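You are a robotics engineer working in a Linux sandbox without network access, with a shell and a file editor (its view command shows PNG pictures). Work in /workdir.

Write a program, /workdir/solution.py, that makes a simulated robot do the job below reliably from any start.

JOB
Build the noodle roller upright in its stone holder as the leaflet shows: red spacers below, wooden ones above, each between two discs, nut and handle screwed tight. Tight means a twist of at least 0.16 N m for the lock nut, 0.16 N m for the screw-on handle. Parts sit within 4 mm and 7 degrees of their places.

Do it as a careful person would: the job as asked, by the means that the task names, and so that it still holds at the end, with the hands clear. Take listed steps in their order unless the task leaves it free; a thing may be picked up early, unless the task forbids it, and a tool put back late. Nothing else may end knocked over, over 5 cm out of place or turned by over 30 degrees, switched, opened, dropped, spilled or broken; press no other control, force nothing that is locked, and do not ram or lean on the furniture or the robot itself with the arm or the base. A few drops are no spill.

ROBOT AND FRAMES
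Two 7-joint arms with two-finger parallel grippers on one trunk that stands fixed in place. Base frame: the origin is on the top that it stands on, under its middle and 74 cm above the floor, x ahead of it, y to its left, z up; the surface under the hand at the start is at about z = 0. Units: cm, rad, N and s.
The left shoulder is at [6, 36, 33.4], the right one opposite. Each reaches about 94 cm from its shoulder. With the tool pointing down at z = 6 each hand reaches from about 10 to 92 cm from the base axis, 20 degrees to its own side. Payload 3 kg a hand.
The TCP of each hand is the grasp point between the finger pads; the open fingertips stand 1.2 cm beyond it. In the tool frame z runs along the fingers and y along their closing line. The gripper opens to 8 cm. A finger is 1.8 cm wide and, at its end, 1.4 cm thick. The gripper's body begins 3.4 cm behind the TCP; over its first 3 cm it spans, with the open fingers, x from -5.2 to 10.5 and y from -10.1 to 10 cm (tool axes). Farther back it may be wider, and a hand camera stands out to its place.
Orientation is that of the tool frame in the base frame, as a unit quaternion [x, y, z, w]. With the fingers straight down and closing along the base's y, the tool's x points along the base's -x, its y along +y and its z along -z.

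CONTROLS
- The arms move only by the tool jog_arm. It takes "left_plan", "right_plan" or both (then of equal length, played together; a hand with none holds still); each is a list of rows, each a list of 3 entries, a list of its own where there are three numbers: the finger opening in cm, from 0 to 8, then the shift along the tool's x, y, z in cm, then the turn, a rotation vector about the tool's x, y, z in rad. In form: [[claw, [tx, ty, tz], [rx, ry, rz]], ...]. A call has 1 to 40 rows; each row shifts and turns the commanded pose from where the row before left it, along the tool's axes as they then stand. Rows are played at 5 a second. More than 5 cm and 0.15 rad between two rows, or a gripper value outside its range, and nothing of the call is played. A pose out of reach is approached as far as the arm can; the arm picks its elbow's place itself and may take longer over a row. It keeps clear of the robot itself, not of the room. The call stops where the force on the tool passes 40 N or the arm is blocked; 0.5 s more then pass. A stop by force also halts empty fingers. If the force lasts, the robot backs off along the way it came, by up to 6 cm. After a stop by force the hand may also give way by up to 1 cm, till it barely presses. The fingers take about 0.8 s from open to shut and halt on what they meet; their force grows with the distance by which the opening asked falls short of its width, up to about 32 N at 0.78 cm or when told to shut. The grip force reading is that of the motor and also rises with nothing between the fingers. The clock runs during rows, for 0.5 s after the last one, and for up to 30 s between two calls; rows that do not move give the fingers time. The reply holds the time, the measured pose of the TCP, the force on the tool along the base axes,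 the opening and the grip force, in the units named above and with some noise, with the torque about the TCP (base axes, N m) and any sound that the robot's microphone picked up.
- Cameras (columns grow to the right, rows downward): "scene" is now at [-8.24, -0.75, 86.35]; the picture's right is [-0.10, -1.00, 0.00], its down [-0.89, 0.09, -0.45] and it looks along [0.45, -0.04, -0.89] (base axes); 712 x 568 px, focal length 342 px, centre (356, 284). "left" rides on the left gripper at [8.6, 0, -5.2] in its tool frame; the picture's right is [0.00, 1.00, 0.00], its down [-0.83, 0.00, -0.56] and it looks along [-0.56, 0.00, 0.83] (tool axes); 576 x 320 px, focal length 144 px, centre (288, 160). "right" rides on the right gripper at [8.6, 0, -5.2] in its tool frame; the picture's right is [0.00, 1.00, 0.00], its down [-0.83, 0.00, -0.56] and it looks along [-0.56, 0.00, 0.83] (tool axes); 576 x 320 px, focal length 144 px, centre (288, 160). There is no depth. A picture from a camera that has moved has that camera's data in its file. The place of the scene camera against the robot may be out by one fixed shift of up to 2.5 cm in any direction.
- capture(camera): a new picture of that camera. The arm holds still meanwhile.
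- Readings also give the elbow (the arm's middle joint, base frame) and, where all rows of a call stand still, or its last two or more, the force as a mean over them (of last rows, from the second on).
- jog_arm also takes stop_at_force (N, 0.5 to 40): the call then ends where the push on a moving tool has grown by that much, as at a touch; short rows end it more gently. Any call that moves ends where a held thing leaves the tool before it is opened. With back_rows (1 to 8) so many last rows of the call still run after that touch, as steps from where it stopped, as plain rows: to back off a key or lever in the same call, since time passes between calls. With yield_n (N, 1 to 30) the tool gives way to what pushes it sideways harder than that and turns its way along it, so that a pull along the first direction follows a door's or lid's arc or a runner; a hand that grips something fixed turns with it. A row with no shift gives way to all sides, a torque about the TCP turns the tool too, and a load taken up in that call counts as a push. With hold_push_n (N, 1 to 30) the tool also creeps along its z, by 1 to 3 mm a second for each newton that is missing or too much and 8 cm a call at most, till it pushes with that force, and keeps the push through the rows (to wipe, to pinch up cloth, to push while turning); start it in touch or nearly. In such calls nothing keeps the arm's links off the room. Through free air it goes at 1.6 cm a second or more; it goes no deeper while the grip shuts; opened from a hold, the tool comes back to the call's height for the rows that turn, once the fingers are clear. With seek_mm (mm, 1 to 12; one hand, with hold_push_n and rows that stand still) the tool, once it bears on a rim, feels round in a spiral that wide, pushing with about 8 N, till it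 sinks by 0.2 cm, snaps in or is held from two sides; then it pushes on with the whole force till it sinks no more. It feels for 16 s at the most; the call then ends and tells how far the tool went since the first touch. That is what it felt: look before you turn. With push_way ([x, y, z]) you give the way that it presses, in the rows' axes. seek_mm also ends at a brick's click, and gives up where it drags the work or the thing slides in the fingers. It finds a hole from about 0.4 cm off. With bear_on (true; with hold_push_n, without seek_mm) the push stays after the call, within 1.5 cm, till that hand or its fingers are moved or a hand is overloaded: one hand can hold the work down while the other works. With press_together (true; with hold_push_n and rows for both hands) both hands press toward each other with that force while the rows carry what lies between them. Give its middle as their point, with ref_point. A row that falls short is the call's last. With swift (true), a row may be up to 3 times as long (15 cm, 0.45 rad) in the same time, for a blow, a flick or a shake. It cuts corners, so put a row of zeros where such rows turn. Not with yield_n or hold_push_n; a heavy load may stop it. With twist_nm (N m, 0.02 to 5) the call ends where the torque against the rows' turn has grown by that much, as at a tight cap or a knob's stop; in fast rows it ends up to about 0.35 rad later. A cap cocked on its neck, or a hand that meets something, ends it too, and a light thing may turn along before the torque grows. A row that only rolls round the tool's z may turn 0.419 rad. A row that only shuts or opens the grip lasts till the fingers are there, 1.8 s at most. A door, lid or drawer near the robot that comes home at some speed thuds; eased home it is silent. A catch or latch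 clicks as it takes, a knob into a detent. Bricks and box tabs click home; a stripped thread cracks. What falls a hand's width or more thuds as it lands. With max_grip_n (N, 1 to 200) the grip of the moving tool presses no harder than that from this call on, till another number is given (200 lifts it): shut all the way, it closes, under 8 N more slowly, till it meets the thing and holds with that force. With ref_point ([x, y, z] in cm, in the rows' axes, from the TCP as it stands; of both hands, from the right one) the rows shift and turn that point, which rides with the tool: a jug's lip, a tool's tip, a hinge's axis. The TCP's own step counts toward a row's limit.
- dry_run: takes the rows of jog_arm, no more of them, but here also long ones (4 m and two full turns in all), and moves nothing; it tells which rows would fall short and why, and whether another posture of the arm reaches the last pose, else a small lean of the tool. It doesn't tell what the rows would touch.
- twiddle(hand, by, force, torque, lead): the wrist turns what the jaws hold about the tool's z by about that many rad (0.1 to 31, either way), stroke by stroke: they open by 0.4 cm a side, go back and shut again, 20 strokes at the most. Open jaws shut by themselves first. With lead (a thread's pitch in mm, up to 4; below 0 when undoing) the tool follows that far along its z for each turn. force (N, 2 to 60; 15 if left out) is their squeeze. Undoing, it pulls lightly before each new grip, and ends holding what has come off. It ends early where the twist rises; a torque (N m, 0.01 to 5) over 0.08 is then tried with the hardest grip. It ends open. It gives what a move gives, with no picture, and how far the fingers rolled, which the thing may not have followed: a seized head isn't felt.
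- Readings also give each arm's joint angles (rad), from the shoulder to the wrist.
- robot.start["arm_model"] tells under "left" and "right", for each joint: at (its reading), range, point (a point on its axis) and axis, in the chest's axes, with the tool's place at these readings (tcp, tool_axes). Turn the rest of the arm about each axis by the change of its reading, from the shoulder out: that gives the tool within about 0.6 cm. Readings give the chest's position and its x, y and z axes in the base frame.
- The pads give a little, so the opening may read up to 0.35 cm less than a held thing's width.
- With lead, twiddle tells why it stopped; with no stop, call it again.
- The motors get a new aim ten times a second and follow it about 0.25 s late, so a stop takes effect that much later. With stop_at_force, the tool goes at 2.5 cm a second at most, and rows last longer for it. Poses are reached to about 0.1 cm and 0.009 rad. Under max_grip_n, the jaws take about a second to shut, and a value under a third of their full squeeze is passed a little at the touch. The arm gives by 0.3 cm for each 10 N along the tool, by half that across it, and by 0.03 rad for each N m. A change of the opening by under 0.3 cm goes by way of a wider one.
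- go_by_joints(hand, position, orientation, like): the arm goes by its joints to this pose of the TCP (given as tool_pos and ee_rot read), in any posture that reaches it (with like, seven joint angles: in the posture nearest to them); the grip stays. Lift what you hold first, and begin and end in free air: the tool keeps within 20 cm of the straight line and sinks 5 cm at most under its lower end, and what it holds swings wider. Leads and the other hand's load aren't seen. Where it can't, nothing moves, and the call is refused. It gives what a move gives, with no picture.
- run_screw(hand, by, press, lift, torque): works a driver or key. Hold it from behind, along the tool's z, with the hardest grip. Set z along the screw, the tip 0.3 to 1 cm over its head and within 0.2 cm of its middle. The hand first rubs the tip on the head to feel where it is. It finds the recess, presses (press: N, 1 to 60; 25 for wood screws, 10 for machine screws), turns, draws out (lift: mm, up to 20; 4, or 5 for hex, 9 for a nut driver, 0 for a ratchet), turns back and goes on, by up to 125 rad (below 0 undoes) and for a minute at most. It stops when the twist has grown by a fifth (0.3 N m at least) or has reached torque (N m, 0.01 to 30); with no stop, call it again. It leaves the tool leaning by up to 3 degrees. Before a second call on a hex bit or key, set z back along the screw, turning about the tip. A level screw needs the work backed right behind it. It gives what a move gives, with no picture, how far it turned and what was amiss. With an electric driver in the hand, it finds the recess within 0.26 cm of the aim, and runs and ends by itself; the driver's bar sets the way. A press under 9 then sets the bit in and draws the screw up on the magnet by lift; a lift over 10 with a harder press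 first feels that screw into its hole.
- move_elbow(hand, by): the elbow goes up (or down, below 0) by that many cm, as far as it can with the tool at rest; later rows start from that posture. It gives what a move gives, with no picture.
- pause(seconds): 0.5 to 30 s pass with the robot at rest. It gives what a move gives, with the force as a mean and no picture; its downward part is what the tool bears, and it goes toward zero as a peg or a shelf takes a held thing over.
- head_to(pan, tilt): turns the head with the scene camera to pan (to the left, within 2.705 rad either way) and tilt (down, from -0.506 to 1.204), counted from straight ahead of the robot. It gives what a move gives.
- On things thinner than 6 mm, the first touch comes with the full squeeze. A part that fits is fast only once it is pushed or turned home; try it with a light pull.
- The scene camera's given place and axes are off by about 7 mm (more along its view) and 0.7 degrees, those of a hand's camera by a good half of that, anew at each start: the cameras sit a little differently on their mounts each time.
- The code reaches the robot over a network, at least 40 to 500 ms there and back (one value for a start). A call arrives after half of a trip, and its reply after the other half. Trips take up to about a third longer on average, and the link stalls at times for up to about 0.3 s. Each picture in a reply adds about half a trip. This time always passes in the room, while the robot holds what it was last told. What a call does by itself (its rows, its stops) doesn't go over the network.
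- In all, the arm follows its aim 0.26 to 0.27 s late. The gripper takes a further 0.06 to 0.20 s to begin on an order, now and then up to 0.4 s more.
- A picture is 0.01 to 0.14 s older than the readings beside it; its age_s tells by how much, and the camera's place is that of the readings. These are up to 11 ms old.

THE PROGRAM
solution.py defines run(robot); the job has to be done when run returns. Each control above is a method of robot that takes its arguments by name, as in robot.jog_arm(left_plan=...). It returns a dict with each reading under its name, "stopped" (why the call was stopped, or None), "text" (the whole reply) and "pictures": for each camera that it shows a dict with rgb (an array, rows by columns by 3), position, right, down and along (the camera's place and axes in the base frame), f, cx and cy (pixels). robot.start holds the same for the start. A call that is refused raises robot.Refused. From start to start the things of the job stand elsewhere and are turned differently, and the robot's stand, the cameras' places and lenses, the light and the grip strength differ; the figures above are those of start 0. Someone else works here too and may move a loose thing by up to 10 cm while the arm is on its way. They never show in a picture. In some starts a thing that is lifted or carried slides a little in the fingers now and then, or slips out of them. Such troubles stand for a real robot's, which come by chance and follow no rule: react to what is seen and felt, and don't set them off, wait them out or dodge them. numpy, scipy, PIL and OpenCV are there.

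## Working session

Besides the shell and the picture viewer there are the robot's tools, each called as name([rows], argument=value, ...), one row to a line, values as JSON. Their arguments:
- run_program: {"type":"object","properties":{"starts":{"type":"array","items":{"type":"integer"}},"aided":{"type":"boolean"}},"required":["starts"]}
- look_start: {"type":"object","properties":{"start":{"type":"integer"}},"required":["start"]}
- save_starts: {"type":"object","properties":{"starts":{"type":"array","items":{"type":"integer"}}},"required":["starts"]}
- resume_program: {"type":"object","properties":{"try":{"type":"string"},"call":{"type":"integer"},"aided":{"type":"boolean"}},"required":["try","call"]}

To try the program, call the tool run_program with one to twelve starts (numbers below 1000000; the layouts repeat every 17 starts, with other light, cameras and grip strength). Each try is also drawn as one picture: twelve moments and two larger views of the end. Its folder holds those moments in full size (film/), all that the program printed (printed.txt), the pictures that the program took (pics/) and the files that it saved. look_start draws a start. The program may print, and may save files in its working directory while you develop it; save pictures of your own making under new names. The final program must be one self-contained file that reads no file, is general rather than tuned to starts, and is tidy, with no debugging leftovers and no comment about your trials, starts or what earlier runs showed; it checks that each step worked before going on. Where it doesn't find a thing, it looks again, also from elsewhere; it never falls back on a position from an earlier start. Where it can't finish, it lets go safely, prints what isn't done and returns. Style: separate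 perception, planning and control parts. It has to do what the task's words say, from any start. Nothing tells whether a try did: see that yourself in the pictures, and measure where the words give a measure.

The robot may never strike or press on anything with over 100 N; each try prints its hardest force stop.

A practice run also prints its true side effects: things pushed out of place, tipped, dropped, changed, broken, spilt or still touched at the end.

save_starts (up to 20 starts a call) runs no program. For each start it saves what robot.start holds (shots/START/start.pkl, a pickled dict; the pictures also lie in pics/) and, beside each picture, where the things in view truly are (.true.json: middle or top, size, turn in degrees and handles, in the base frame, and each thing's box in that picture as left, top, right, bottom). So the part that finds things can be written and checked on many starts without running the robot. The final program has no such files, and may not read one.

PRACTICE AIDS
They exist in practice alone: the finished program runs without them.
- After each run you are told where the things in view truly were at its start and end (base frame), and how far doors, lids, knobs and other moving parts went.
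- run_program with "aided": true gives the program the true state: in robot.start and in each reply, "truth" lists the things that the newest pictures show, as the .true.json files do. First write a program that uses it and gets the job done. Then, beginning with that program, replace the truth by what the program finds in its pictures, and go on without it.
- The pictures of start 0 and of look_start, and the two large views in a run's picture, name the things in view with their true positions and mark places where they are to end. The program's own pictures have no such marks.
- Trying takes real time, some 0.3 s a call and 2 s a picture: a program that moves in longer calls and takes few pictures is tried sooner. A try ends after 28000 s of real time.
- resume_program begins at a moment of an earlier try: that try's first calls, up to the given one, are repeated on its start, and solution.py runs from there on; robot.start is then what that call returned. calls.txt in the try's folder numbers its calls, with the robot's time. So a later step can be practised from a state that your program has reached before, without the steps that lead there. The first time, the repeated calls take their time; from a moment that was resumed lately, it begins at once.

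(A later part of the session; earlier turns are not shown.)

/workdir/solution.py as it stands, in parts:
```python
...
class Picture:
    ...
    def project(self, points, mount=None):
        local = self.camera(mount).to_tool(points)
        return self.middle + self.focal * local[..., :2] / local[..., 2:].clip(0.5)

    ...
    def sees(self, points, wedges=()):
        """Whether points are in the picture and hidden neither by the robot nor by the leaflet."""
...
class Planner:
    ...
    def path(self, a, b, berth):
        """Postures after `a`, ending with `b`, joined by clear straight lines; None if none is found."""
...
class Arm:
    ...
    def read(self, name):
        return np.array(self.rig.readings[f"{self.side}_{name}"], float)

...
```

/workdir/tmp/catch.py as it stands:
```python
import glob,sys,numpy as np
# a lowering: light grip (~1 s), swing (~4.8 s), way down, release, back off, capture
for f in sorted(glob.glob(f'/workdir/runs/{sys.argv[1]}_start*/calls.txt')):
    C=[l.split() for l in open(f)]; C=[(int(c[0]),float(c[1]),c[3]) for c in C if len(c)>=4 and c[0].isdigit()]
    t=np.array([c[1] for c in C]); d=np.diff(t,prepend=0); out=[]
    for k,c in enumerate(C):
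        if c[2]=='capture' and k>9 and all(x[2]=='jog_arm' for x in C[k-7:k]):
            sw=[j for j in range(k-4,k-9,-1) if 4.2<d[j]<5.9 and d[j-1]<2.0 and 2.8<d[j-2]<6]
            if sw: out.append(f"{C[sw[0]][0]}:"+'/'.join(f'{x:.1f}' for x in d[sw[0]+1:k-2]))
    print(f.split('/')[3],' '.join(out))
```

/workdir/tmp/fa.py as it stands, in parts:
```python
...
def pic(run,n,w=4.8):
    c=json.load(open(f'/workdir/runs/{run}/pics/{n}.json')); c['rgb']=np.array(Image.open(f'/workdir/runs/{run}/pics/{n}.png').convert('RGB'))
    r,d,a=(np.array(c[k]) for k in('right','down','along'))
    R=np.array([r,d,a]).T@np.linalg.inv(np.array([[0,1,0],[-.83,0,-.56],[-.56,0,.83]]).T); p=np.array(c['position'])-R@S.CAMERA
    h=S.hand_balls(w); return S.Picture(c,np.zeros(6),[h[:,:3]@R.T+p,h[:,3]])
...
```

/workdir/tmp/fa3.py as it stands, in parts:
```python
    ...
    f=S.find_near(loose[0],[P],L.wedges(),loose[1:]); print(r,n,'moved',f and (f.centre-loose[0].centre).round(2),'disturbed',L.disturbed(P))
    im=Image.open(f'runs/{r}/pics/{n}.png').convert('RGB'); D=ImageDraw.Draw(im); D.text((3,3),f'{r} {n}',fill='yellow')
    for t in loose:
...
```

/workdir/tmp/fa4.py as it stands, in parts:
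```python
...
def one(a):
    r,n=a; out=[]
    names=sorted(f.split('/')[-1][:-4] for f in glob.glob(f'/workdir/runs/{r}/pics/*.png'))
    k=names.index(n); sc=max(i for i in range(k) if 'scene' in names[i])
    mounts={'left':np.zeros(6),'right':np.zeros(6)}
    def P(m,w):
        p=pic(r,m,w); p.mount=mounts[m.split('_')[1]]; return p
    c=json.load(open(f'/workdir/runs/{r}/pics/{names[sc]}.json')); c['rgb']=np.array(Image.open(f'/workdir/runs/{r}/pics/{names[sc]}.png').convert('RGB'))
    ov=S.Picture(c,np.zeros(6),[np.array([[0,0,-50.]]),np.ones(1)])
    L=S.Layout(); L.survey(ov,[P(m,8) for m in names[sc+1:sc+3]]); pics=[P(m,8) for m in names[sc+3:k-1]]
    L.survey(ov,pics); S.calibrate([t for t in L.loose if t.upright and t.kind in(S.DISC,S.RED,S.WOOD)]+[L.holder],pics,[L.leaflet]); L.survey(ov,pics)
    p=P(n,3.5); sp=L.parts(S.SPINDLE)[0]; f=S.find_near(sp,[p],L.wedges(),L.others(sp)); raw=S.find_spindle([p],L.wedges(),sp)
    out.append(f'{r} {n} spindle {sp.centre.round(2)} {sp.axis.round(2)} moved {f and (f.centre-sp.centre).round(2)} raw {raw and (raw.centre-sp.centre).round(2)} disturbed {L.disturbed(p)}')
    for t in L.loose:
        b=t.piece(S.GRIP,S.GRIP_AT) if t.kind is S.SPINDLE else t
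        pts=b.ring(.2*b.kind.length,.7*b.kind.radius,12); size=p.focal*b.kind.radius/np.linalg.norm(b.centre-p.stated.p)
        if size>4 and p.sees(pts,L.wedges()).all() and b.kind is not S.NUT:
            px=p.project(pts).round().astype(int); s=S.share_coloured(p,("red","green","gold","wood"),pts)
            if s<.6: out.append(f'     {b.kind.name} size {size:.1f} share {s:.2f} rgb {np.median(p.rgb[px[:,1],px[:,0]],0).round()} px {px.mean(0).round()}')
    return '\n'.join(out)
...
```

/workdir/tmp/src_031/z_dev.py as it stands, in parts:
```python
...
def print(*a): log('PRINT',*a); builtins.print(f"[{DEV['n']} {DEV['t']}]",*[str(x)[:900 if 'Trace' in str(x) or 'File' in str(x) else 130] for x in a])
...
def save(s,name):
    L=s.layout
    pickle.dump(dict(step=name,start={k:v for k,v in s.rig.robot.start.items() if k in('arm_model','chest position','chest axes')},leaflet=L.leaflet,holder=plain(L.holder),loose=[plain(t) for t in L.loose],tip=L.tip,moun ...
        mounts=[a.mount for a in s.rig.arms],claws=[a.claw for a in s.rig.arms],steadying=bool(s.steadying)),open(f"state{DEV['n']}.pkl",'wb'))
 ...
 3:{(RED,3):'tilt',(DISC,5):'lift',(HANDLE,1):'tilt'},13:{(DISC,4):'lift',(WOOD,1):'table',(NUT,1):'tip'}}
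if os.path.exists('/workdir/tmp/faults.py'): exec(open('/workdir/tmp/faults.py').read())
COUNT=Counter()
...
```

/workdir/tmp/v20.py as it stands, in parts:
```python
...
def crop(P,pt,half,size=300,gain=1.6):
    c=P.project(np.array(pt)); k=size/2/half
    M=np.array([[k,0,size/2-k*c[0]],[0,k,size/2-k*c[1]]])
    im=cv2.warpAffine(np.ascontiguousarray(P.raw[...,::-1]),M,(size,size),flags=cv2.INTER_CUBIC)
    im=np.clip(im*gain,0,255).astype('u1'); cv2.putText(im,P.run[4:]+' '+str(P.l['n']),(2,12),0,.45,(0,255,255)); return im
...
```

run_program(starts=[136,137,138,139,140,141,142,143,144,146,148,149], aided=false)

```text
start 136: the program ran to its end; ended at 1568 s after 824 calls; force stops 0; side effects: none; picture: runs/032_start136/film.png
truly, at the start (base frame, cm): roller spindle middle [20.4, 18.0, 1.0], turned 147.0 degrees; fluted disc middle [27.0, -20.9, 2.2], turned -100.0 degrees; short spacer middle [32.3, 6.1, 0.6], turned 79.0 degrees; fluted disc middle [25.7, -29.0, 2.2], turned -100.0 degrees; short spacer middle [32.7, 18.7, 0.6], turned -86.0 degrees; fluted disc middle [24.3, -37.1, 2.2], turned -100.0 degrees; short spacer middle [42.6, 7.5, 0.6], turned -32.0 degrees; long spacer middle [32.7, 12.5, 1.3], turned 170.0 degrees; fluted disc middle [34.2, -26.3, 2.2], turned -100.0 degrees; long spacer middle [26.7, 0.9, 1.3], turned -89.0 degrees; fluted disc middle [32.8, -34.4, 2.2], turned -100.0 degrees; long spacer middle [47.7, 20.0, 1.3], turned -71.0 degrees; fluted disc middle [31.5, -42.5, 2.2], turned -100.0 degrees; lock nut middle [38.0, 26.3, 0.6], turned -79.0 degrees; screw-on handle middle [43.8, 26.9, 4.0], turned -82.0 degrees; leaflet middle [61.4, -11.9, 13.3], turned -81.0 degrees
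truly, at the end (base frame, cm): roller spindle middle [36.4, -8.6, 14.2], turned -138.0 degrees; fluted disc middle [36.4, -8.6, 14.8], turned 109.0 degrees; fluted disc middle [36.4, -8.6, 24.2], turned 33.0 degrees; fluted disc middle [36.4, -8.6, 18.0], turned 149.0 degrees; fluted disc middle [36.4, -8.6, 21.1], turned -108.0 degrees; long spacer middle [36.4, -8.6, 22.7], turned -7.0 degrees; fluted disc middle [36.5, -8.5, 13.0], turned 176.0 degrees; long spacer middle [36.4, -8.5, 19.5], turned 162.0 degrees; fluted disc middle [36.4, -8.6, 11.1], turned 84.0 degrees; long spacer middle [36.5, -8.5, 16.4], turned -34.0 degrees; fluted disc middle [36.4, -8.6, 9.3], turned 56.0 degrees; lock nut middle [36.5, -8.6, 25.3], turned -78.0 degrees; screw-on handle middle [36.5, -8.6, 29.9], turned 154.0 degrees; peg board middle [28.9, -33.7, 1.2], turned -100.0 degrees
Setback in part 12 of the stack (wooden spacer): the fingers do not hold the wooden spacer by its width
Setback in screwing the handle tight: the handle has slipped from the fingers
The roller stands in its holder, with the nut and the handle tight.

start 137: the program ran to its end; ended at 1274 s after 673 calls; force stops 0; side effects: none; picture: runs/032_start137/film.png
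truly, at the start (base frame, cm): roller spindle middle [22.9, 20.6, 1.0], turned 173.0 degrees; fluted disc middle [23.6, -19.6, 2.2], turned -85.0 degrees; short spacer middle [20.8, 3.1, 0.6], turned -64.0 degrees; fluted disc middle [24.3, -27.8, 2.2], turned -85.0 degrees; short spacer middle [31.6, 20.9, 0.6], turned -83.0 degrees; fluted disc middle [25.0, -36.0, 2.2], turned -85.0 degrees; short spacer middle [34.7, 15.2, 0.6], turned -95.0 degrees; fluted disc middle [25.7, -44.1, 2.2], turned -85.0 degrees; long spacer middle [29.2, 16.1, 1.3], turned 167.0 degrees; fluted disc middle [31.9, -23.0, 2.2], turned -85.0 degrees; long spacer middle [38.0, 9.8, 1.3], turned -108.0 degrees; fluted disc middle [32.6, -31.2, 2.2], turned -85.0 degrees; long spacer middle [37.6, 22.1, 1.3], turned -77.0 degrees; fluted disc middle [33.3, -39.4, 2.2], turned -85.0 degrees; lock nut middle [37.0, 28.4, 0.6], turned -62.0 degrees; screw-on handle middle [48.0, 31.1, 4.0], turned -92.0 degrees
truly, at the end (base frame, cm): roller spindle middle [36.6, -3.5, 14.2], turned -117.0 degrees; fluted disc middle [36.6, -3.6, 14.8], turned 121.0 degrees; fluted disc middle [36.5, -3.4, 24.2], turned 168.0 degrees; fluted disc middle [36.6, -3.5, 21.1], turned -88.0 degrees; fluted disc middle [36.6, -3.6, 18.0], turned -89.0 degrees; long spacer middle [36.6, -3.5, 22.7], turned -119.0 degrees; fluted disc middle [36.6, -3.5, 13.0], turned 74.0 degrees; long spacer middle [36.6, -3.4, 16.4], turned -152.0 degrees; fluted disc middle [36.5, -3.5, 11.1], turned 103.0 degrees; long spacer middle [36.5, -3.4, 19.5], turned -46.0 degrees; fluted disc middle [36.6, -3.5, 9.3], turned 64.0 degrees; lock nut middle [36.6, -3.5, 25.3], turned -122.0 degrees; screw-on handle middle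 [36.6, -3.5, 29.9], turned -139.0 degrees; peg board middle [28.6, -31.5, 1.2], turned -85.0 degrees; leaflet middle [59.6, 4.4, 13.3], turned -81.0 degrees
The roller stands in its holder, with the nut and the handle tight.

start 138: the program ran to its end; ended at 1432 s after 753 calls; force stops 0; side effects: none; picture: runs/032_start138/film.png
truly, at the start (base frame, cm): roller spindle middle [14.7, 0.4, 1.0], turned 154.0 degrees; fluted disc middle [29.5, -29.3, 2.2], turned -98.0 degrees; short spacer middle [36.6, -7.3, 0.6], turned -112.0 degrees; fluted disc middle [28.4, -37.4, 2.2], turned -98.0 degrees; short spacer middle [29.5, 3.3, 0.6], turned -99.0 degrees; fluted disc middle [27.3, -45.5, 2.2], turned -98.0 degrees; short spacer middle [34.6, 1.4, 0.6], turned -88.0 degrees; fluted disc middle [26.2, -53.7, 2.2], turned -98.0 degrees; long spacer middle [22.9, -9.8, 1.3], turned -75.0 degrees; fluted disc middle [36.9, -34.4, 2.2], turned -98.0 degrees; long spacer middle [45.9, -4.7, 1.3], turned 142.0 degrees; fluted disc middle [35.8, -42.6, 2.2], turned -98.0 degrees; long spacer middle [45.6, 4.5, 1.3], turned -59.0 degrees; fluted disc middle [34.7, -50.7, 2.2], turned -98.0 degrees; lock nut middle [23.3, 14.2, 0.6], turned -97.0 degrees; screw-on handle middle [51.5, 15.8, 4.0], turned 49.0 degrees
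truly, at the end (base frame, cm): roller spindle middle [36.5, -18.6, 14.2], turned -79.0 degrees; fluted disc middle [36.6, -18.5, 21.1], turned -37.0 degrees; fluted disc middle [36.6, -18.5, 24.2], turned 34.0 degrees; fluted disc middle [36.6, -18.6, 18.0], turned 156.0 degrees; fluted disc middle [36.6, -18.6, 9.3], turned 170.0 degrees; long spacer middle [36.5, -18.5, 19.5], turned -161.0 degrees; fluted disc middle [36.6, -18.6, 14.8], turned 175.0 degrees; long spacer middle [36.5, -18.5, 22.7], turned 141.0 degrees; fluted disc middle [36.5, -18.6, 13.0], turned 125.0 degrees; long spacer middle [36.6, -18.5, 16.4], turned -93.0 degrees; fluted disc middle [36.6, -18.6, 11.1], turned -26.0 degrees; lock nut middle [36.6, -18.6, 25.3], turned 45.0 degrees; screw-on handle middle [36.6, -18.6, 29.9], turned -14.0 degrees; peg board middle [31.8, -42.0, 1.2], turned -98.0 degrees; leaflet middle [63.4, -26.1, 13.3], turned -88.0 degrees; stone holder middle [36.5, -18.5, 2.5], turned -90.0 degrees
Setback in part 3 of the stack (disc): the disc has slipped from the fingers
The roller stands in its holder, with the nut and the handle tight.

start 139: the program ran to its end; ended at 1470 s after 817 calls; force stops 0; side effects: none; picture: runs/032_start139/film.png
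truly, at the start (base frame, cm): roller spindle middle [18.1, 7.0, 1.0], turned -160.0 degrees; fluted disc middle [25.3, -21.0, 2.2], turned -88.0 degrees; short spacer middle [36.7, 0.4, 0.6], turned -87.0 degrees; fluted disc middle [25.5, -29.2, 2.2], turned -88.0 degrees; short spacer middle [34.5, 18.0, 0.6], turned -70.0 degrees; fluted disc middle [25.7, -37.4, 2.2], turned -88.0 degrees; short spacer middle [32.0, 4.0, 0.6], turned -91.0 degrees; fluted disc middle [26.0, -45.6, 2.2], turned -88.0 degrees; long spacer middle [29.8, 9.5, 1.3], turned -102.0 degrees; fluted disc middle [33.4, -24.9, 2.2], turned -88.0 degrees; long spacer middle [39.6, 6.4, 1.3], turned -83.0 degrees; fluted disc middle [33.6, -33.1, 2.2], turned -88.0 degrees; long spacer middle [40.3, 20.2, 1.3], turned -98.0 degrees; fluted disc middle [33.8, -41.3, 2.2], turned -88.0 degrees; lock nut middle [26.3, 22.4, 0.6], turned -119.0 degrees; screw-on handle middle [45.0, 20.7, 4.0], turned 170.0 degrees
truly, at the end (base frame, cm): roller spindle middle [36.5, -8.4, 14.2], turned -113.0 degrees; fluted disc middle [36.5, -8.4, 14.8], turned 141.0 degrees; fluted disc middle [36.5, -8.5, 24.2], turned -173.0 degrees; fluted disc middle [36.5, -8.5, 21.1], turned -87.0 degrees; fluted disc middle [36.5, -8.5, 18.0], turned -68.0 degrees; long spacer middle [36.5, -8.5, 19.5], turned -69.0 degrees; fluted disc middle [36.5, -8.5, 13.0], turned 66.0 degrees; long spacer middle [36.5, -8.4, 16.4], turned -143.0 degrees; fluted disc middle [36.5, -8.5, 9.3], turned 64.0 degrees; long spacer middle [36.5, -8.4, 22.7], turned 165.0 degrees; fluted disc middle [36.5, -8.4, 11.1], turned -68.0 degrees; lock nut middle [36.5, -8.4, 25.3], turned -142.0 degrees; screw-on handle middle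 [36.5, -8.4, 29.9], turned 118.0 degrees; peg board middle [29.6, -33.1, 1.2], turned -88.0 degrees; leaflet middle [59.6, -16.5, 13.3], turned -88.0 degrees
Setback in part 1 of the stack (disc): the disc has slipped from the fingers
Setback in part 11 of the stack (disc): the disc has slipped from the fingers
The roller stands in its holder, with the nut and the handle tight.

start 140: the program ran to its end; ended at 1320 s after 706 calls; force stops 0; side effects: none; picture: runs/032_start140/film.png
truly, at the start (base frame, cm): roller spindle middle [14.6, 6.0, 1.0], turned -167.0 degrees; fluted disc middle [25.5, -26.1, 2.2], turned -69.0 degrees; short spacer middle [31.3, 3.5, 0.6], turned -91.0 degrees; fluted disc middle [28.6, -33.7, 2.2], turned -69.0 degrees; short spacer middle [30.6, 14.6, 0.6], turned -114.0 degrees; fluted disc middle [31.6, -41.4, 2.2], turned -69.0 degrees; short spacer middle [44.6, 13.0, 0.6], turned -145.0 degrees; fluted disc middle [34.6, -49.0, 2.2], turned -69.0 degrees; long spacer middle [26.5, 1.3, 1.3], turned -94.0 degrees; fluted disc middle [34.5, -27.0, 2.2], turned -69.0 degrees; long spacer middle [39.8, 4.3, 1.3], turned -9.0 degrees; fluted disc middle [37.5, -34.6, 2.2], turned -69.0 degrees; long spacer middle [38.1, 17.2, 1.3], turned -67.0 degrees; fluted disc middle [40.5, -42.3, 2.2], turned -69.0 degrees; lock nut middle [35.9, 24.3, 0.6], turned -113.0 degrees; screw-on handle middle [46.1, 23.9, 4.0], turned -120.0 degrees
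truly, at the end (base frame, cm): roller spindle middle [36.6, -8.5, 14.2], turned -70.0 degrees; fluted disc middle [36.6, -8.5, 24.2], turned 159.0 degrees; fluted disc middle [36.6, -8.5, 21.1], turned 129.0 degrees; fluted disc middle [36.6, -8.5, 11.1], turned -116.0 degrees; fluted disc middle [36.6, -8.5, 13.0], turned -122.0 degrees; long spacer middle [36.6, -8.5, 19.5], turned 139.0 degrees; fluted disc middle [36.6, -8.5, 18.0], turned -167.0 degrees; long spacer middle [36.6, -8.5, 16.4], turned -26.0 degrees; fluted disc middle [36.6, -8.5, 14.8], turned 97.0 degrees; long spacer middle [36.6, -8.5, 22.7], turned -64.0 degrees; fluted disc middle [36.6, -8.5, 9.3], turned -26.0 degrees; lock nut middle [36.6, -8.5, 25.3], turned -154.0 degrees; screw-on handle middle [36.6, -8.5, 29.9], turned 168.0 degrees; peg board middle [33.8, -36.1, 1.2], turned -69.0 degrees
The roller stands in its holder, with the nut and the handle tight.

start 141: the program ran to its end; ended at 1522 s after 729 calls; force stops 0; side effects: none; picture: runs/032_start141/film.png
truly, at the start (base frame, cm): roller spindle middle [17.1, 11.2, 1.0], turned 138.0 degrees; fluted disc middle [20.0, -21.4, 2.2], turned -91.0 degrees; short spacer middle [27.5, -4.8, 0.6], turned -123.0 degrees; fluted disc middle [19.9, -29.6, 2.2], turned -91.0 degrees; short spacer middle [35.9, 6.1, 0.6], turned 61.0 degrees; fluted disc middle [19.7, -37.8, 2.2], turned -91.0 degrees; short spacer middle [36.5, 13.5, 0.6], turned -85.0 degrees; long spacer middle [31.8, 14.4, 1.3], turned 177.0 degrees; fluted disc middle [27.9, -25.6, 2.2], turned -91.0 degrees; long spacer middle [43.0, 4.3, 1.3], turned -89.0 degrees; fluted disc middle [27.8, -33.8, 2.2], turned -91.0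 degrees; long spacer middle [46.4, 12.8, 1.3], turned -101.0 degrees; fluted disc middle [27.6, -42.0, 2.2], turned -91.0 degrees; lock nut middle [26.7, 27.2, 0.6], turned -119.0 degrees; screw-on handle middle [39.8, 27.8, 4.0], turned -89.0 degrees; leaflet middle [56.5, -13.5, 13.3], turned -92.0 degrees
truly, at the end (base frame, cm): roller spindle middle [36.5, -8.5, 14.2], turned -90.0 degrees; fluted disc middle [36.6, -8.5, 14.8], turned 118.0 degrees; fluted disc middle [36.5, -8.5, 21.1], turned -150.0 degrees; fluted disc middle [19.5, -37.1, 2.4], turned -95.0 degrees; fluted disc middle [36.6, -8.5, 18.0], turned -77.0 degrees; long spacer middle [36.5, -8.4, 19.5], turned 149.0 degrees; fluted disc middle [36.6, -8.5, 9.3], turned 144.0 degrees; long spacer middle [36.6, -8.6, 22.7], turned -80.0 degrees; fluted disc middle [36.6, -8.5, 13.0], turned -180.0 degrees; long spacer middle [36.6, -8.5, 16.4], turned 178.0 degrees; fluted disc middle [36.6, -8.5, 11.1], turned -120.0 degrees; lock nut middle [26.7, 27.2, 0.6], turned -119.0 degrees; screw-on handle middle [39.8, 27.8, 4.0], turned -89.0 degrees; peg board middle [23.8, -33.8, 1.2], turned -91.0 degrees; leaflet middle [56.5, -13.5, 13.3], turned -92.0 degrees
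Setback in part 8 of the stack (wooden spacer): the wooden spacer or a part beside it is no longer where it was
Setback in part 13 of the stack (disc): the disc has slipped from the fingers
Setback in part 13 of the stack (disc): no disc is within reach
Setback in part 13 of the stack (disc): no disc is within reach
Setback in part 13 of the stack (disc): no disc is within reach
Setback in part 13 of the stack (disc): no disc is within reach
Setback in part 13 of the stack (disc): no disc is within reach
Setback in part 13 of the stack (disc): no disc is within reach
Setback in part 13 of the stack (disc): no disc is within reach
Not done: part 13 of the stack (disc); screwing the lock nut tight; screwing the handle tight; the last check

start 142: the program ran to its end; ended at 1195 s after 665 calls; force stops 0; side effects: none; picture: runs/032_start142/film.png
truly, at the start (base frame, cm): roller spindle middle [24.0, 19.5, 1.0], turned 171.0 degrees; fluted disc middle [29.3, -23.3, 2.2], turned -73.0 degrees; short spacer middle [26.7, 2.4, 0.6], turned -116.0 degrees; fluted disc middle [31.8, -31.1, 2.2], turned -73.0 degrees; short spacer middle [33.8, 18.7, 0.6], turned -97.0 degrees; fluted disc middle [34.2, -39.0, 2.2], turned -73.0 degrees; short spacer middle [40.1, 5.8, 0.6], turned -117.0 degrees; fluted disc middle [36.6, -46.8, 2.2], turned -73.0 degrees; long spacer middle [33.8, 12.3, 1.3], turned -67.0 degrees; fluted disc middle [38.2, -24.8, 2.2], turned -73.0 degrees; long spacer middle [47.3, 2.0, 1.3], turned -76.0 degrees; fluted disc middle [40.6, -32.7, 2.2], turned -73.0 degrees; long spacer middle [46.1, 13.9, 1.3], turned 48.0 degrees; fluted disc middle [43.1, -40.5, 2.2], turned -73.0 degrees; lock nut middle [40.9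, 26.1, 0.6], turned -65.0 degrees; screw-on handle middle [43.3, 20.2, 4.0], turned -120.0 degrees
truly, at the end (base frame, cm): roller spindle middle [36.6, -8.5, 14.2], turned -82.0 degrees; fluted disc middle [36.6, -8.5, 24.2], turned 172.0 degrees; fluted disc middle [36.6, -8.5, 18.0], turned 82.0 degrees; fluted disc middle [36.6, -8.5, 21.1], turned 96.0 degrees; fluted disc middle [36.6, -8.4, 14.8], turned -51.0 degrees; long spacer middle [36.7, -8.4, 22.7], turned -74.0 degrees; fluted disc middle [36.6, -8.5, 13.0], turned -48.0 degrees; long spacer middle [36.6, -8.5, 16.4], turned -115.0 degrees; fluted disc middle [36.6, -8.4, 11.1], turned -128.0 degrees; long spacer middle [36.6, -8.5, 19.5], turned -24.0 degrees; fluted disc middle [36.6, -8.5, 9.3], turned -39.0 degrees; lock nut middle [36.6, -8.5, 25.3], turned -87.0 degrees; screw-on handle middle [36.6, -8.5, 29.9], turned -152.0 degrees; peg board middle [36.8, -33.9, 1.2], turned -73.0 degrees; leaflet middle [64.1, -17.5, 13.3], turned -91.0 degrees
The roller stands in its holder, with the nut and the handle tight.

start 143: the program ran to its end; ended at 1399 s after 719 calls; force stops 0; side effects: none; picture: runs/032_start143/film.png
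truly, at the start (base frame, cm): roller spindle middle [12.4, 4.1, 1.0], turned 161.0 degrees; fluted disc middle [28.5, -32.3, 2.2], turned -111.0 degrees; short spacer middle [38.4, -9.1, 0.6], turned -81.0 degrees; fluted disc middle [25.5, -39.9, 2.2], turned -111.0 degrees; short spacer middle [38.6, 10.8, 0.6], turned -86.0 degrees; short spacer middle [30.7, 5.5, 0.6], turned 76.0 degrees; long spacer middle [23.9, -0.6, 1.3], turned -107.0 degrees; fluted disc middle [34.5, -38.9, 2.2], turned -111.0 degrees; long spacer middle [42.0, -4.3, 1.3], turned -81.0 degrees; fluted disc middle [31.6, -46.6, 2.2], turned -111.0 degrees; long spacer middle [35.9, 1.2, 1.3], turned -91.0 degrees; fluted disc middle [28.6, -54.3, 2.2], turned -111.0 degrees; lock nut middle [30.0, 17.5, 0.6], turned -93.0 degrees; screw-on handle middle [42.7, 16.0, 4.0], turned -59.0 degrees; leaflet middle [58.4, -15.9, 13.3], turned -81.0 degrees; stone holder middle [36.5, -18.5, 2.5], turned -90.0 degrees
truly, at the end (base frame, cm): roller spindle middle [36.6, -18.5, 14.2], turned -116.0 degrees; fluted disc middle [36.5, -18.5, 14.8], turned 12.0 degrees; fluted disc middle [36.6, -18.5, 21.1], turned 166.0 degrees; fluted disc middle [36.6, -18.5, 24.2], turned -151.0 degrees; fluted disc middle [36.5, -18.4, 18.0], turned 105.0 degrees; long spacer middle [36.6, -18.5, 19.5], turned -100.0 degrees; fluted disc middle [36.5, -18.5, 13.0], turned 25.0 degrees; long spacer middle [36.6, -18.5, 22.7], turned -122.0 degrees; fluted disc middle [36.5, -18.6, 11.1], turned 115.0 degrees; long spacer middle [36.6, -18.5, 16.4], turned -101.0 degrees; fluted disc middle [36.5, -18.5, 9.3], turned 39.0 degrees; lock nut middle [36.6, -18.5, 25.3], turned 61.0 degrees; screw-on handle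 middle [36.6, -18.5, 29.9], turned -105.0 degrees; peg board middle [27.8, -45.2, 1.2], turned -111.0 degrees; stone holder middle [36.5, -18.5, 2.5], turned -90.0 degrees; leaflet middle [58.4, -15.9, 13.3], turned -81.0 degrees
The roller stands in its holder, with the nut and the handle tight.

start 144: the program ran to its end; ended at 1398 s after 771 calls; force stops 0; side effects: none; picture: runs/032_start144/film.png
truly, at the start (base frame, cm): roller spindle middle [26.3, 22.4, 1.0], turned 167.0 degrees; fluted disc middle [28.4, -24.6, 2.2], turned -79.0 degrees; short spacer middle [39.7, 2.7, 0.6], turned -77.0 degrees; fluted disc middle [29.9, -32.7, 2.2], turned -79.0 degrees; short spacer middle [33.1, 10.5, 0.6], turned 43.0 degrees; fluted disc middle [31.4, -40.8, 2.2], turned -79.0 degrees; short spacer middle [47.2, 1.0, 0.6], turned -77.0 degrees; fluted disc middle [33.0, -48.8, 2.2], turned -79.0 degrees; long spacer middle [27.3, -1.3, 1.3], turned -111.0 degrees; fluted disc middle [37.0, -27.2, 2.2], turned -79.0 degrees; long spacer middle [45.8, 7.0, 1.3], turned -119.0 degrees; fluted disc middle [38.6, -35.3, 2.2], turned -79.0 degrees; long spacer middle [46.2, 13.9, 1.3], turned 160.0 degrees; fluted disc middle [40.1, -43.3, 2.2], turned -79.0 degrees; lock nut middle [21.4, 24.4, 0.6], turned -91.0 degrees; screw-on handle middle [41.8, 28.6, 4.0], turned -85.0 degrees
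truly, at the end (base frame, cm): roller spindle middle [36.6, -8.5, 14.2], turned -93.0 degrees; fluted disc middle [36.6, -8.5, 24.2], turned 176.0 degrees; fluted disc middle [36.6, -8.5, 18.0], turned 112.0 degrees; fluted disc middle [36.6, -8.5, 11.1], turned -166.0 degrees; fluted disc middle [36.6, -8.5, 21.1], turned 163.0 degrees; long spacer middle [36.6, -8.5, 22.7], turned -67.0 degrees; fluted disc middle [36.6, -8.5, 14.8], turned -45.0 degrees; long spacer middle [36.6, -8.5, 19.5], turned -153.0 degrees; fluted disc middle [36.6, -8.5, 13.0], turned -67.0 degrees; long spacer middle [36.6, -8.5, 16.4], turned 149.0 degrees; fluted disc middle [36.6, -8.5, 9.3], turned -46.0 degrees; lock nut middle [36.6, -8.5, 25.3], turned 0.0 degrees; screw-on handle middle [36.6, -8.5, 29.9], turned -126.0 degrees; peg board middle [34.7, -36.0, 1.2], turned -79.0 degrees
Setback in screwing the lock nut tight: the lock nut or a part beside it is no longer where it was
The roller stands in its holder, with the nut and the handle tight.

start 146: the program ran to its end; ended at 1657 s after 869 calls; force stops 0; side effects: none; picture: runs/032_start146/film.png
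truly, at the start (base frame, cm): roller spindle middle [14.7, 8.7, 1.0], turned 161.0 degrees; fluted disc middle [31.7, -23.7, 2.2], turned -90.0 degrees; short spacer middle [27.3, 0.9, 0.6], turned 136.0 degrees; fluted disc middle [31.7, -31.9, 2.2], turned -90.0 degrees; short spacer middle [29.1, 16.9, 0.6], turned -62.0 degrees; fluted disc middle [31.8, -40.1, 2.2], turned -90.0 degrees; short spacer middle [40.5, 10.8, 0.6], turned -74.0 degrees; fluted disc middle [31.8, -48.3, 2.2], turned -90.0 degrees; long spacer middle [26.6, 11.0, 1.3], turned -72.0 degrees; fluted disc middle [39.7, -27.7, 2.2], turned -90.0 degrees; long spacer middle [40.6, 3.9, 1.3], turned -110.0 degrees; fluted disc middle [39.8, -35.9, 2.2], turned -90.0 degrees; long spacer middle [46.8, 7.1, 1.3], turned -71.0 degrees; fluted disc middle [39.8, -44.1, 2.2], turned -90.0 degrees; lock nut middle [27.9, 22.4, 0.6], turned -99.0 degrees; screw-on handle middle [46.1, 16.0, 4.0], turned -105.0 degrees
truly, at the end (base frame, cm): roller spindle middle [36.6, -8.5, 14.2], turned -106.0 degrees; fluted disc middle [36.6, -8.4, 24.2], turned 173.0 degrees; fluted disc middle [36.6, -8.5, 13.0], turned 88.0 degrees; fluted disc middle [36.6, -8.5, 18.0], turned 120.0 degrees; fluted disc middle [36.6, -8.5, 21.1], turned 81.0 degrees; long spacer middle [36.6, -8.4, 19.5], turned -76.0 degrees; fluted disc middle [36.6, -8.5, 11.1], turned -106.0 degrees; long spacer middle [36.6, -8.4, 16.4], turned -120.0 degrees; fluted disc middle [36.6, -8.5, 14.8], turned -46.0 degrees; long spacer middle [36.6, -8.4, 22.7], turned 121.0 degrees; fluted disc middle [36.6, -8.5, 9.3], turned -50.0 degrees; lock nut middle [36.6, -8.5, 25.3], turned 33.0 degrees; screw-on handle middle [36.6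, -8.5, 29.9], turned -150.0 degrees; peg board middle [35.8, -35.9, 1.2], turned -90.0 degrees; leaflet middle [57.9, -18.8, 13.3], turned -86.0 degrees
Setback in part 9 of the stack (disc): the disc has slipped from the fingers
Setback in part 10 of the stack (wooden spacer): the wooden spacer has slipped from the fingers
Setback in part 10 of the stack (wooden spacer): the wooden spacer or a part beside it is no longer where it was
Setback in part 13 of the stack (disc): the disc has slipped from the fingers
The roller stands in its holder, with the nut and the handle tight.

start 148: the program ran to its end; ended at 1380 s after 696 calls; force stops 0; side effects: none; picture: runs/032_start148/film.png
truly, at the start (base frame, cm): roller spindle middle [23.4, 15.9, 1.0], turned 166.0 degrees; fluted disc middle [32.9, -24.8, 2.2], turned -84.0 degrees; short spacer middle [27.1, -3.1, 0.6], turned -158.0 degrees; fluted disc middle [33.7, -33.0, 2.2], turned -84.0 degrees; short spacer middle [31.9, 19.0, 0.6], turned -62.0 degrees; fluted disc middle [34.5, -41.2, 2.2], turned -84.0 degrees; short spacer middle [50.0, 11.6, 0.6], turned -86.0 degrees; fluted disc middle [35.3, -49.3, 2.2], turned -84.0 degrees; long spacer middle [32.2, 11.8, 1.3], turned -101.0 degrees; fluted disc middle [41.2, -28.1, 2.2], turned -84.0 degrees; long spacer middle [38.9, 4.8, 1.3], turned -119.0 degrees; fluted disc middle [42.0, -36.3, 2.2], turned -84.0 degrees; long spacer middle [45.4, 17.1, 1.3], turned -80.0 degrees; fluted disc middle [42.8, -44.5, 2.2], turned -84.0 degrees; lock nut middle [32.4, 28.2, 0.6], turned 31.0 degrees; screw-on handle middle [42.5, 24.7, 4.0], turned 159.0 degrees
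truly, at the end (base frame, cm): roller spindle middle [36.5, -8.5, 14.2], turned -94.0 degrees; fluted disc middle [36.6, -8.5, 24.2], turned 162.0 degrees; fluted disc middle [36.5, -8.5, 18.0], turned 105.0 degrees; fluted disc middle [36.6, -8.5, 21.1], turned 100.0 degrees; fluted disc middle [36.5, -8.6, 14.8], turned -19.0 degrees; long spacer middle [36.6, -8.5, 22.7], turned -82.0 degrees; fluted disc middle [36.5, -8.6, 13.0], turned -79.0 degrees; long spacer middle [36.5, -8.5, 16.4], turned -160.0 degrees; fluted disc middle [36.5, -8.6, 11.1], turned -49.0 degrees; long spacer middle [36.6, -8.5, 19.5], turned -160.0 degrees; fluted disc middle [36.6, -8.5, 9.3], turned -49.0 degrees; lock nut middle [36.5, -8.5, 25.3], turned -175.0 degrees; screw-on handle middle [36.5, -8.5, 29.9], turned -135.0 degrees; peg board middle [38.0, -36.7, 1.2], turned -84.0 degrees
The roller stands in its holder, with the nut and the handle tight.

start 149: the program ran to its end; ended at 1339 s after 688 calls; force stops 0; side effects: none; picture: runs/032_start149/film.png
truly, at the start (base frame, cm): roller spindle middle [16.2, 6.6, 1.0], turned -170.0 degrees; fluted disc middle [30.6, -35.2, 2.2], turned -82.0 degrees; short spacer middle [21.1, -15.7, 0.6], turned -136.0 degrees; fluted disc middle [31.7, -43.3, 2.2], turned -82.0 degrees; short spacer middle [33.4, -4.5, 0.6], turned 54.0 degrees; fluted disc middle [32.9, -51.5, 2.2], turned -82.0 degrees; short spacer middle [45.4, 1.1, 0.6], turned -66.0 degrees; fluted disc middle [34.0, -59.6, 2.2], turned -82.0 degrees; long spacer middle [27.1, -11.5, 1.3], turned -113.0 degrees; fluted disc middle [39.1, -38.1, 2.2], turned -82.0 degrees; long spacer middle [43.0, -6.7, 1.3], turned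 -105.0 degrees; fluted disc middle [40.2, -46.3, 2.2], turned -82.0 degrees; long spacer middle [52.5, 3.3, 1.3], turned -97.0 degrees; fluted disc middle [41.4, -54.4, 2.2], turned -82.0 degrees; lock nut middle [27.3, 12.5, 0.6], turned -114.0 degrees; screw-on handle middle [44.8, 7.2, 4.0], turned -94.0 degrees
truly, at the end (base frame, cm): roller spindle middle [36.6, -18.5, 14.2], turned -136.0 degrees; fluted disc middle [36.6, -18.5, 18.0], turned 175.0 degrees; fluted disc middle [36.6, -18.5, 14.8], turned 145.0 degrees; fluted disc middle [36.6, -18.5, 24.2], turned -174.0 degrees; fluted disc middle [36.6, -18.5, 11.1], turned -40.0 degrees; long spacer middle [36.6, -18.5, 22.7], turned -100.0 degrees; fluted disc middle [36.6, -18.6, 21.1], turned -26.0 degrees; long spacer middle [36.6, -18.4, 16.4], turned -151.0 degrees; fluted disc middle [36.6, -18.5, 13.0], turned -3.0 degrees; long spacer middle [36.6, -18.5, 19.5], turned 149.0 degrees; fluted disc middle [36.6, -18.5, 9.3], turned -121.0 degrees; lock nut middle [36.6, -18.5, 25.3], turned -94.0 degrees; screw-on handle middle [36.6, -18.5, 29.9], turned -76.0 degrees; peg board middle [36.3, -46.8, 1.2], turned -82.0 degrees; leaflet middle [60.0, -31.0, 13.3], turned -97.0 degrees; stone holder middle [36.5, -18.5, 2.5], turned -90.0 degrees
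The roller stands in its holder, with the nut and the handle tight.
```

```bash
cd /workdir; cmp solution.py runs/032_start141/solution.py && echo same; cat runs/032_start*/printed.txt | grep Setback | sed 's/.*: //' | sort | uniq -c; python3 tmp/catch.py 032; python3 - <<'E'
import sys,glob; sys.path.insert(0,'/workdir/tmp'); sys.dont_write_bytecode=True
from fa import *
from PIL import ImageDraw
r='032_start141'; names=sorted(f.split('/')[-1][:-4] for f in glob.glob(f'runs/{r}/pics/*.png'))
print(' '.join(n.replace('_left','L').replace('_right','R').replace('_scene','S') for n in names[-50:]))
sc=max(i for i,n in enumerate(names) if 'scene' in n); c=np.array([19.5,-37.1,2.4]); tiles=[]
for n in names[sc+1:]:
    P=pic(r,n,8)
    if P.sees(c):
        u,v=P.project(c); d=np.linalg.norm(c-P.stated.p); h=int(144*9/d)
        im=Image.open(f'runs/{r}/pics/{n}.png').convert('RGB').crop((int(u-h),int(v-h),int(u+h),int(v+h))).resize((300,300),Image.LANCZOS); ImageDraw.Draw(im).text((3,3),f'{n} {d:.0f}cm',fill='yellow'); tiles.append((d,im))
tiles=[t for _,t in sorted(tiles,key=lambda t:t[0])[:5]]
M=Image.new('RGB',(1500,300+480))
for i,t in enumerate(tiles): M.paste(t,(300*i,0))
M.paste(Image.open(f'runs/{r}/pics/{names[sc]}.png').convert('RGB').resize((602,480)),(0,300))
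H={136:(36.4,-8.6),137:(36.6,-3.5),138:(36.5,-18.6),139:(36.5,-8.4),140:(36.6,-8.5),142:(36.6,-8.5),143:(36.6,-18.5),144:(36.6,-8.5),146:(36.6,-8.5),148:(36.5,-8.5),149:(36.6,-18.5)}
for i,(s,h) in enumerate(H.items()):
    f=sorted(glob.glob(f'runs/032_start{s}/pics/*left.png'),key=lambda p:int(p.split('/')[-1].split('_')[0]))[-1]
    u,v=pic(f'032_start{s}',f.split('/')[-1][:-4]).project(np.array([*h,19.]))
    im=Image.open(f).convert('RGB').crop((int(u-45),int(v-90),int(u+45),int(v+60))).resize((144,240),Image.LANCZOS); ImageDraw.Draw(im).text((3,3),str(s),fill='yellow'); M.paste(im,(620+i%6*146,300+i//6*240))
M.save('tmp/f141.png')
E
```

```text
same
      7 no disc is within reach
      6 the disc has slipped from the fingers
      1 the fingers do not hold the wooden spacer by its width
      1 the handle has slipped from the fingers
      1 the lock nut or a part beside it is no longer where it was
      1 the wooden spacer has slipped from the fingers
      2 the wooden spacer or a part beside it is no longer where it was
032_start136 106:7.5 136:7.1 165:6.7 194:6.4 225:5.9 256:5.5 284:5.2 310:4.5 344:3.9 370:3.3 402:2.7
032_start137 98:7.5 128:7.1 159:2.0 187:6.2 215:5.9 245:5.5 273:5.1 301:4.4 358:3.3 394:2.7
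032_start138 143:7.2 172:7.0 240:6.6 269:6.2 324:5.4 354:5.0 383:4.4 410:3.8 438:3.2 471:2.6
032_start139 143:7.4 169:6.9 217:6.6 243:6.2 334:5.0 363:4.3 424:3.2
032_start140 136:7.4 165:7.1 193:6.6 220:6.2 249:5.8 277:5.4 308:5.1 335:4.4 393:3.2
032_start141 102:7.5 128:7.2 160:6.9 189:6.4 223:6.1 251:5.6 285:5.2 351:4.6 387:4.0 414:3.4
032_start142 93:7.4 122:7.0 148:6.6 177:6.1 201:5.8 229:5.3 287:4.4 341:3.2
032_start143 139:7.4 168:7.0 198:6.7 225:6.2 264:5.8 320:5.0 350:4.5 408:3.2
032_start144 95:7.2 123:7.1 154:6.6 181:6.2 235:5.6 263:5.0 290:4.4 343:3.2
032_start146 97:7.2 124:6.9 148:6.6 177:6.2 206:5.9 235:5.4 262:5.3 291:4.4 363:3.9 468:3.2 498:2.6
032_start148 99:7.6 127:7.2 159:6.8 187:6.4 213:6.0 245:5.6 276:5.1 303:4.6 334:4.0 360:3.4 388:2.7
032_start149 131:7.5 159:7.1 186:6.7 214:6.3 242:5.9 270:5.7 302:5.1 329:4.5 362:3.9 389:3.3
665R 668L 670L 672L 674L 678L 680R 683R 686R 689R 691R 694S 695L 696R 699L 701L 703L 705L 709L 711R 713R 716R 718R 720R 723S 724L 725R 729L 731L 733L 738L 742L 744R 748R 750R 752R 754R 758S 759L 760R 763L 765L 767L 769L 772L 774R 776R 779R 782R 784R
```

View /workdir/tmp/f141.png

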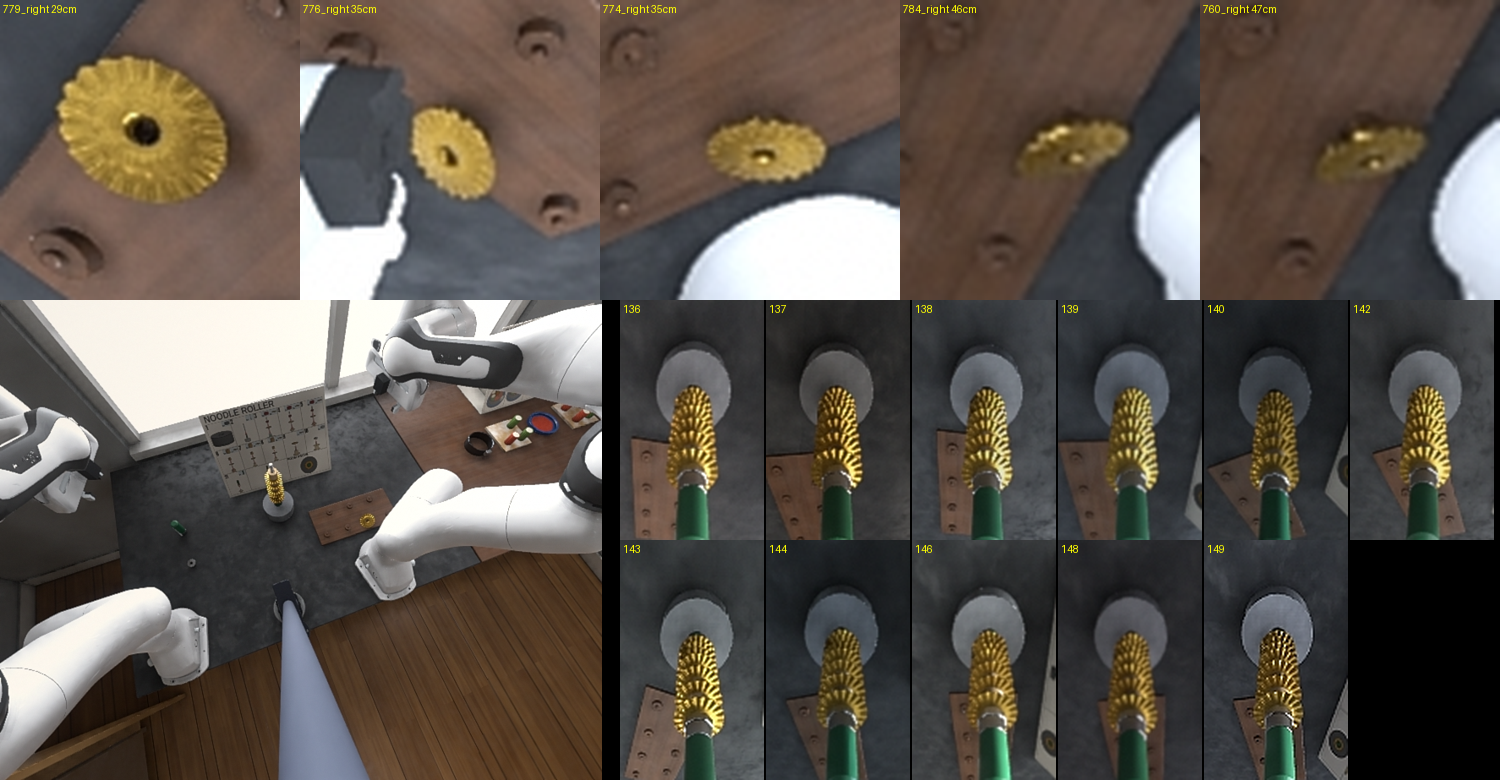

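```bash
cd /workdir && for d in runs/032_start*; do cmp -s solution.py $d/solution.py && echo "$d same" || echo "$d DIFFERS"; done; python3 -c "import ast;ast.parse(open('solution.py').read());print('parses')"; wc -l solution.py; grep -nE "open\(|pickle|truth|imwrite|imread|np\.load|np\.save|TODO|DEBUG" solution.py | head; echo ---; tail -n 8 runs/032_start141/printed.txt
```

```text
runs/032_start136 same
runs/032_start137 same
runs/032_start138 same
runs/032_start139 same
runs/032_start140 same
runs/032_start141 same
runs/032_start142 same
runs/032_start143 same
runs/032_start144 same
runs/032_start146 same
runs/032_start148 same
runs/032_start149 same
parses
2073 solution.py
---
Setback in part 13 of the stack (disc): no disc is within reach
Setback in part 13 of the stack (disc): no disc is within reach
Setback in part 13 of the stack (disc): no disc is within reach
Setback in part 13 of the stack (disc): no disc is within reach
Setback in part 13 of the stack (disc): no disc is within reach
Setback in part 13 of the stack (disc): no disc is within reach
Setback in part 13 of the stack (disc): no disc is within reach
Not done: part 13 of the stack (disc); screwing the lock nut tight; screwing the handle tight; the last check
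```

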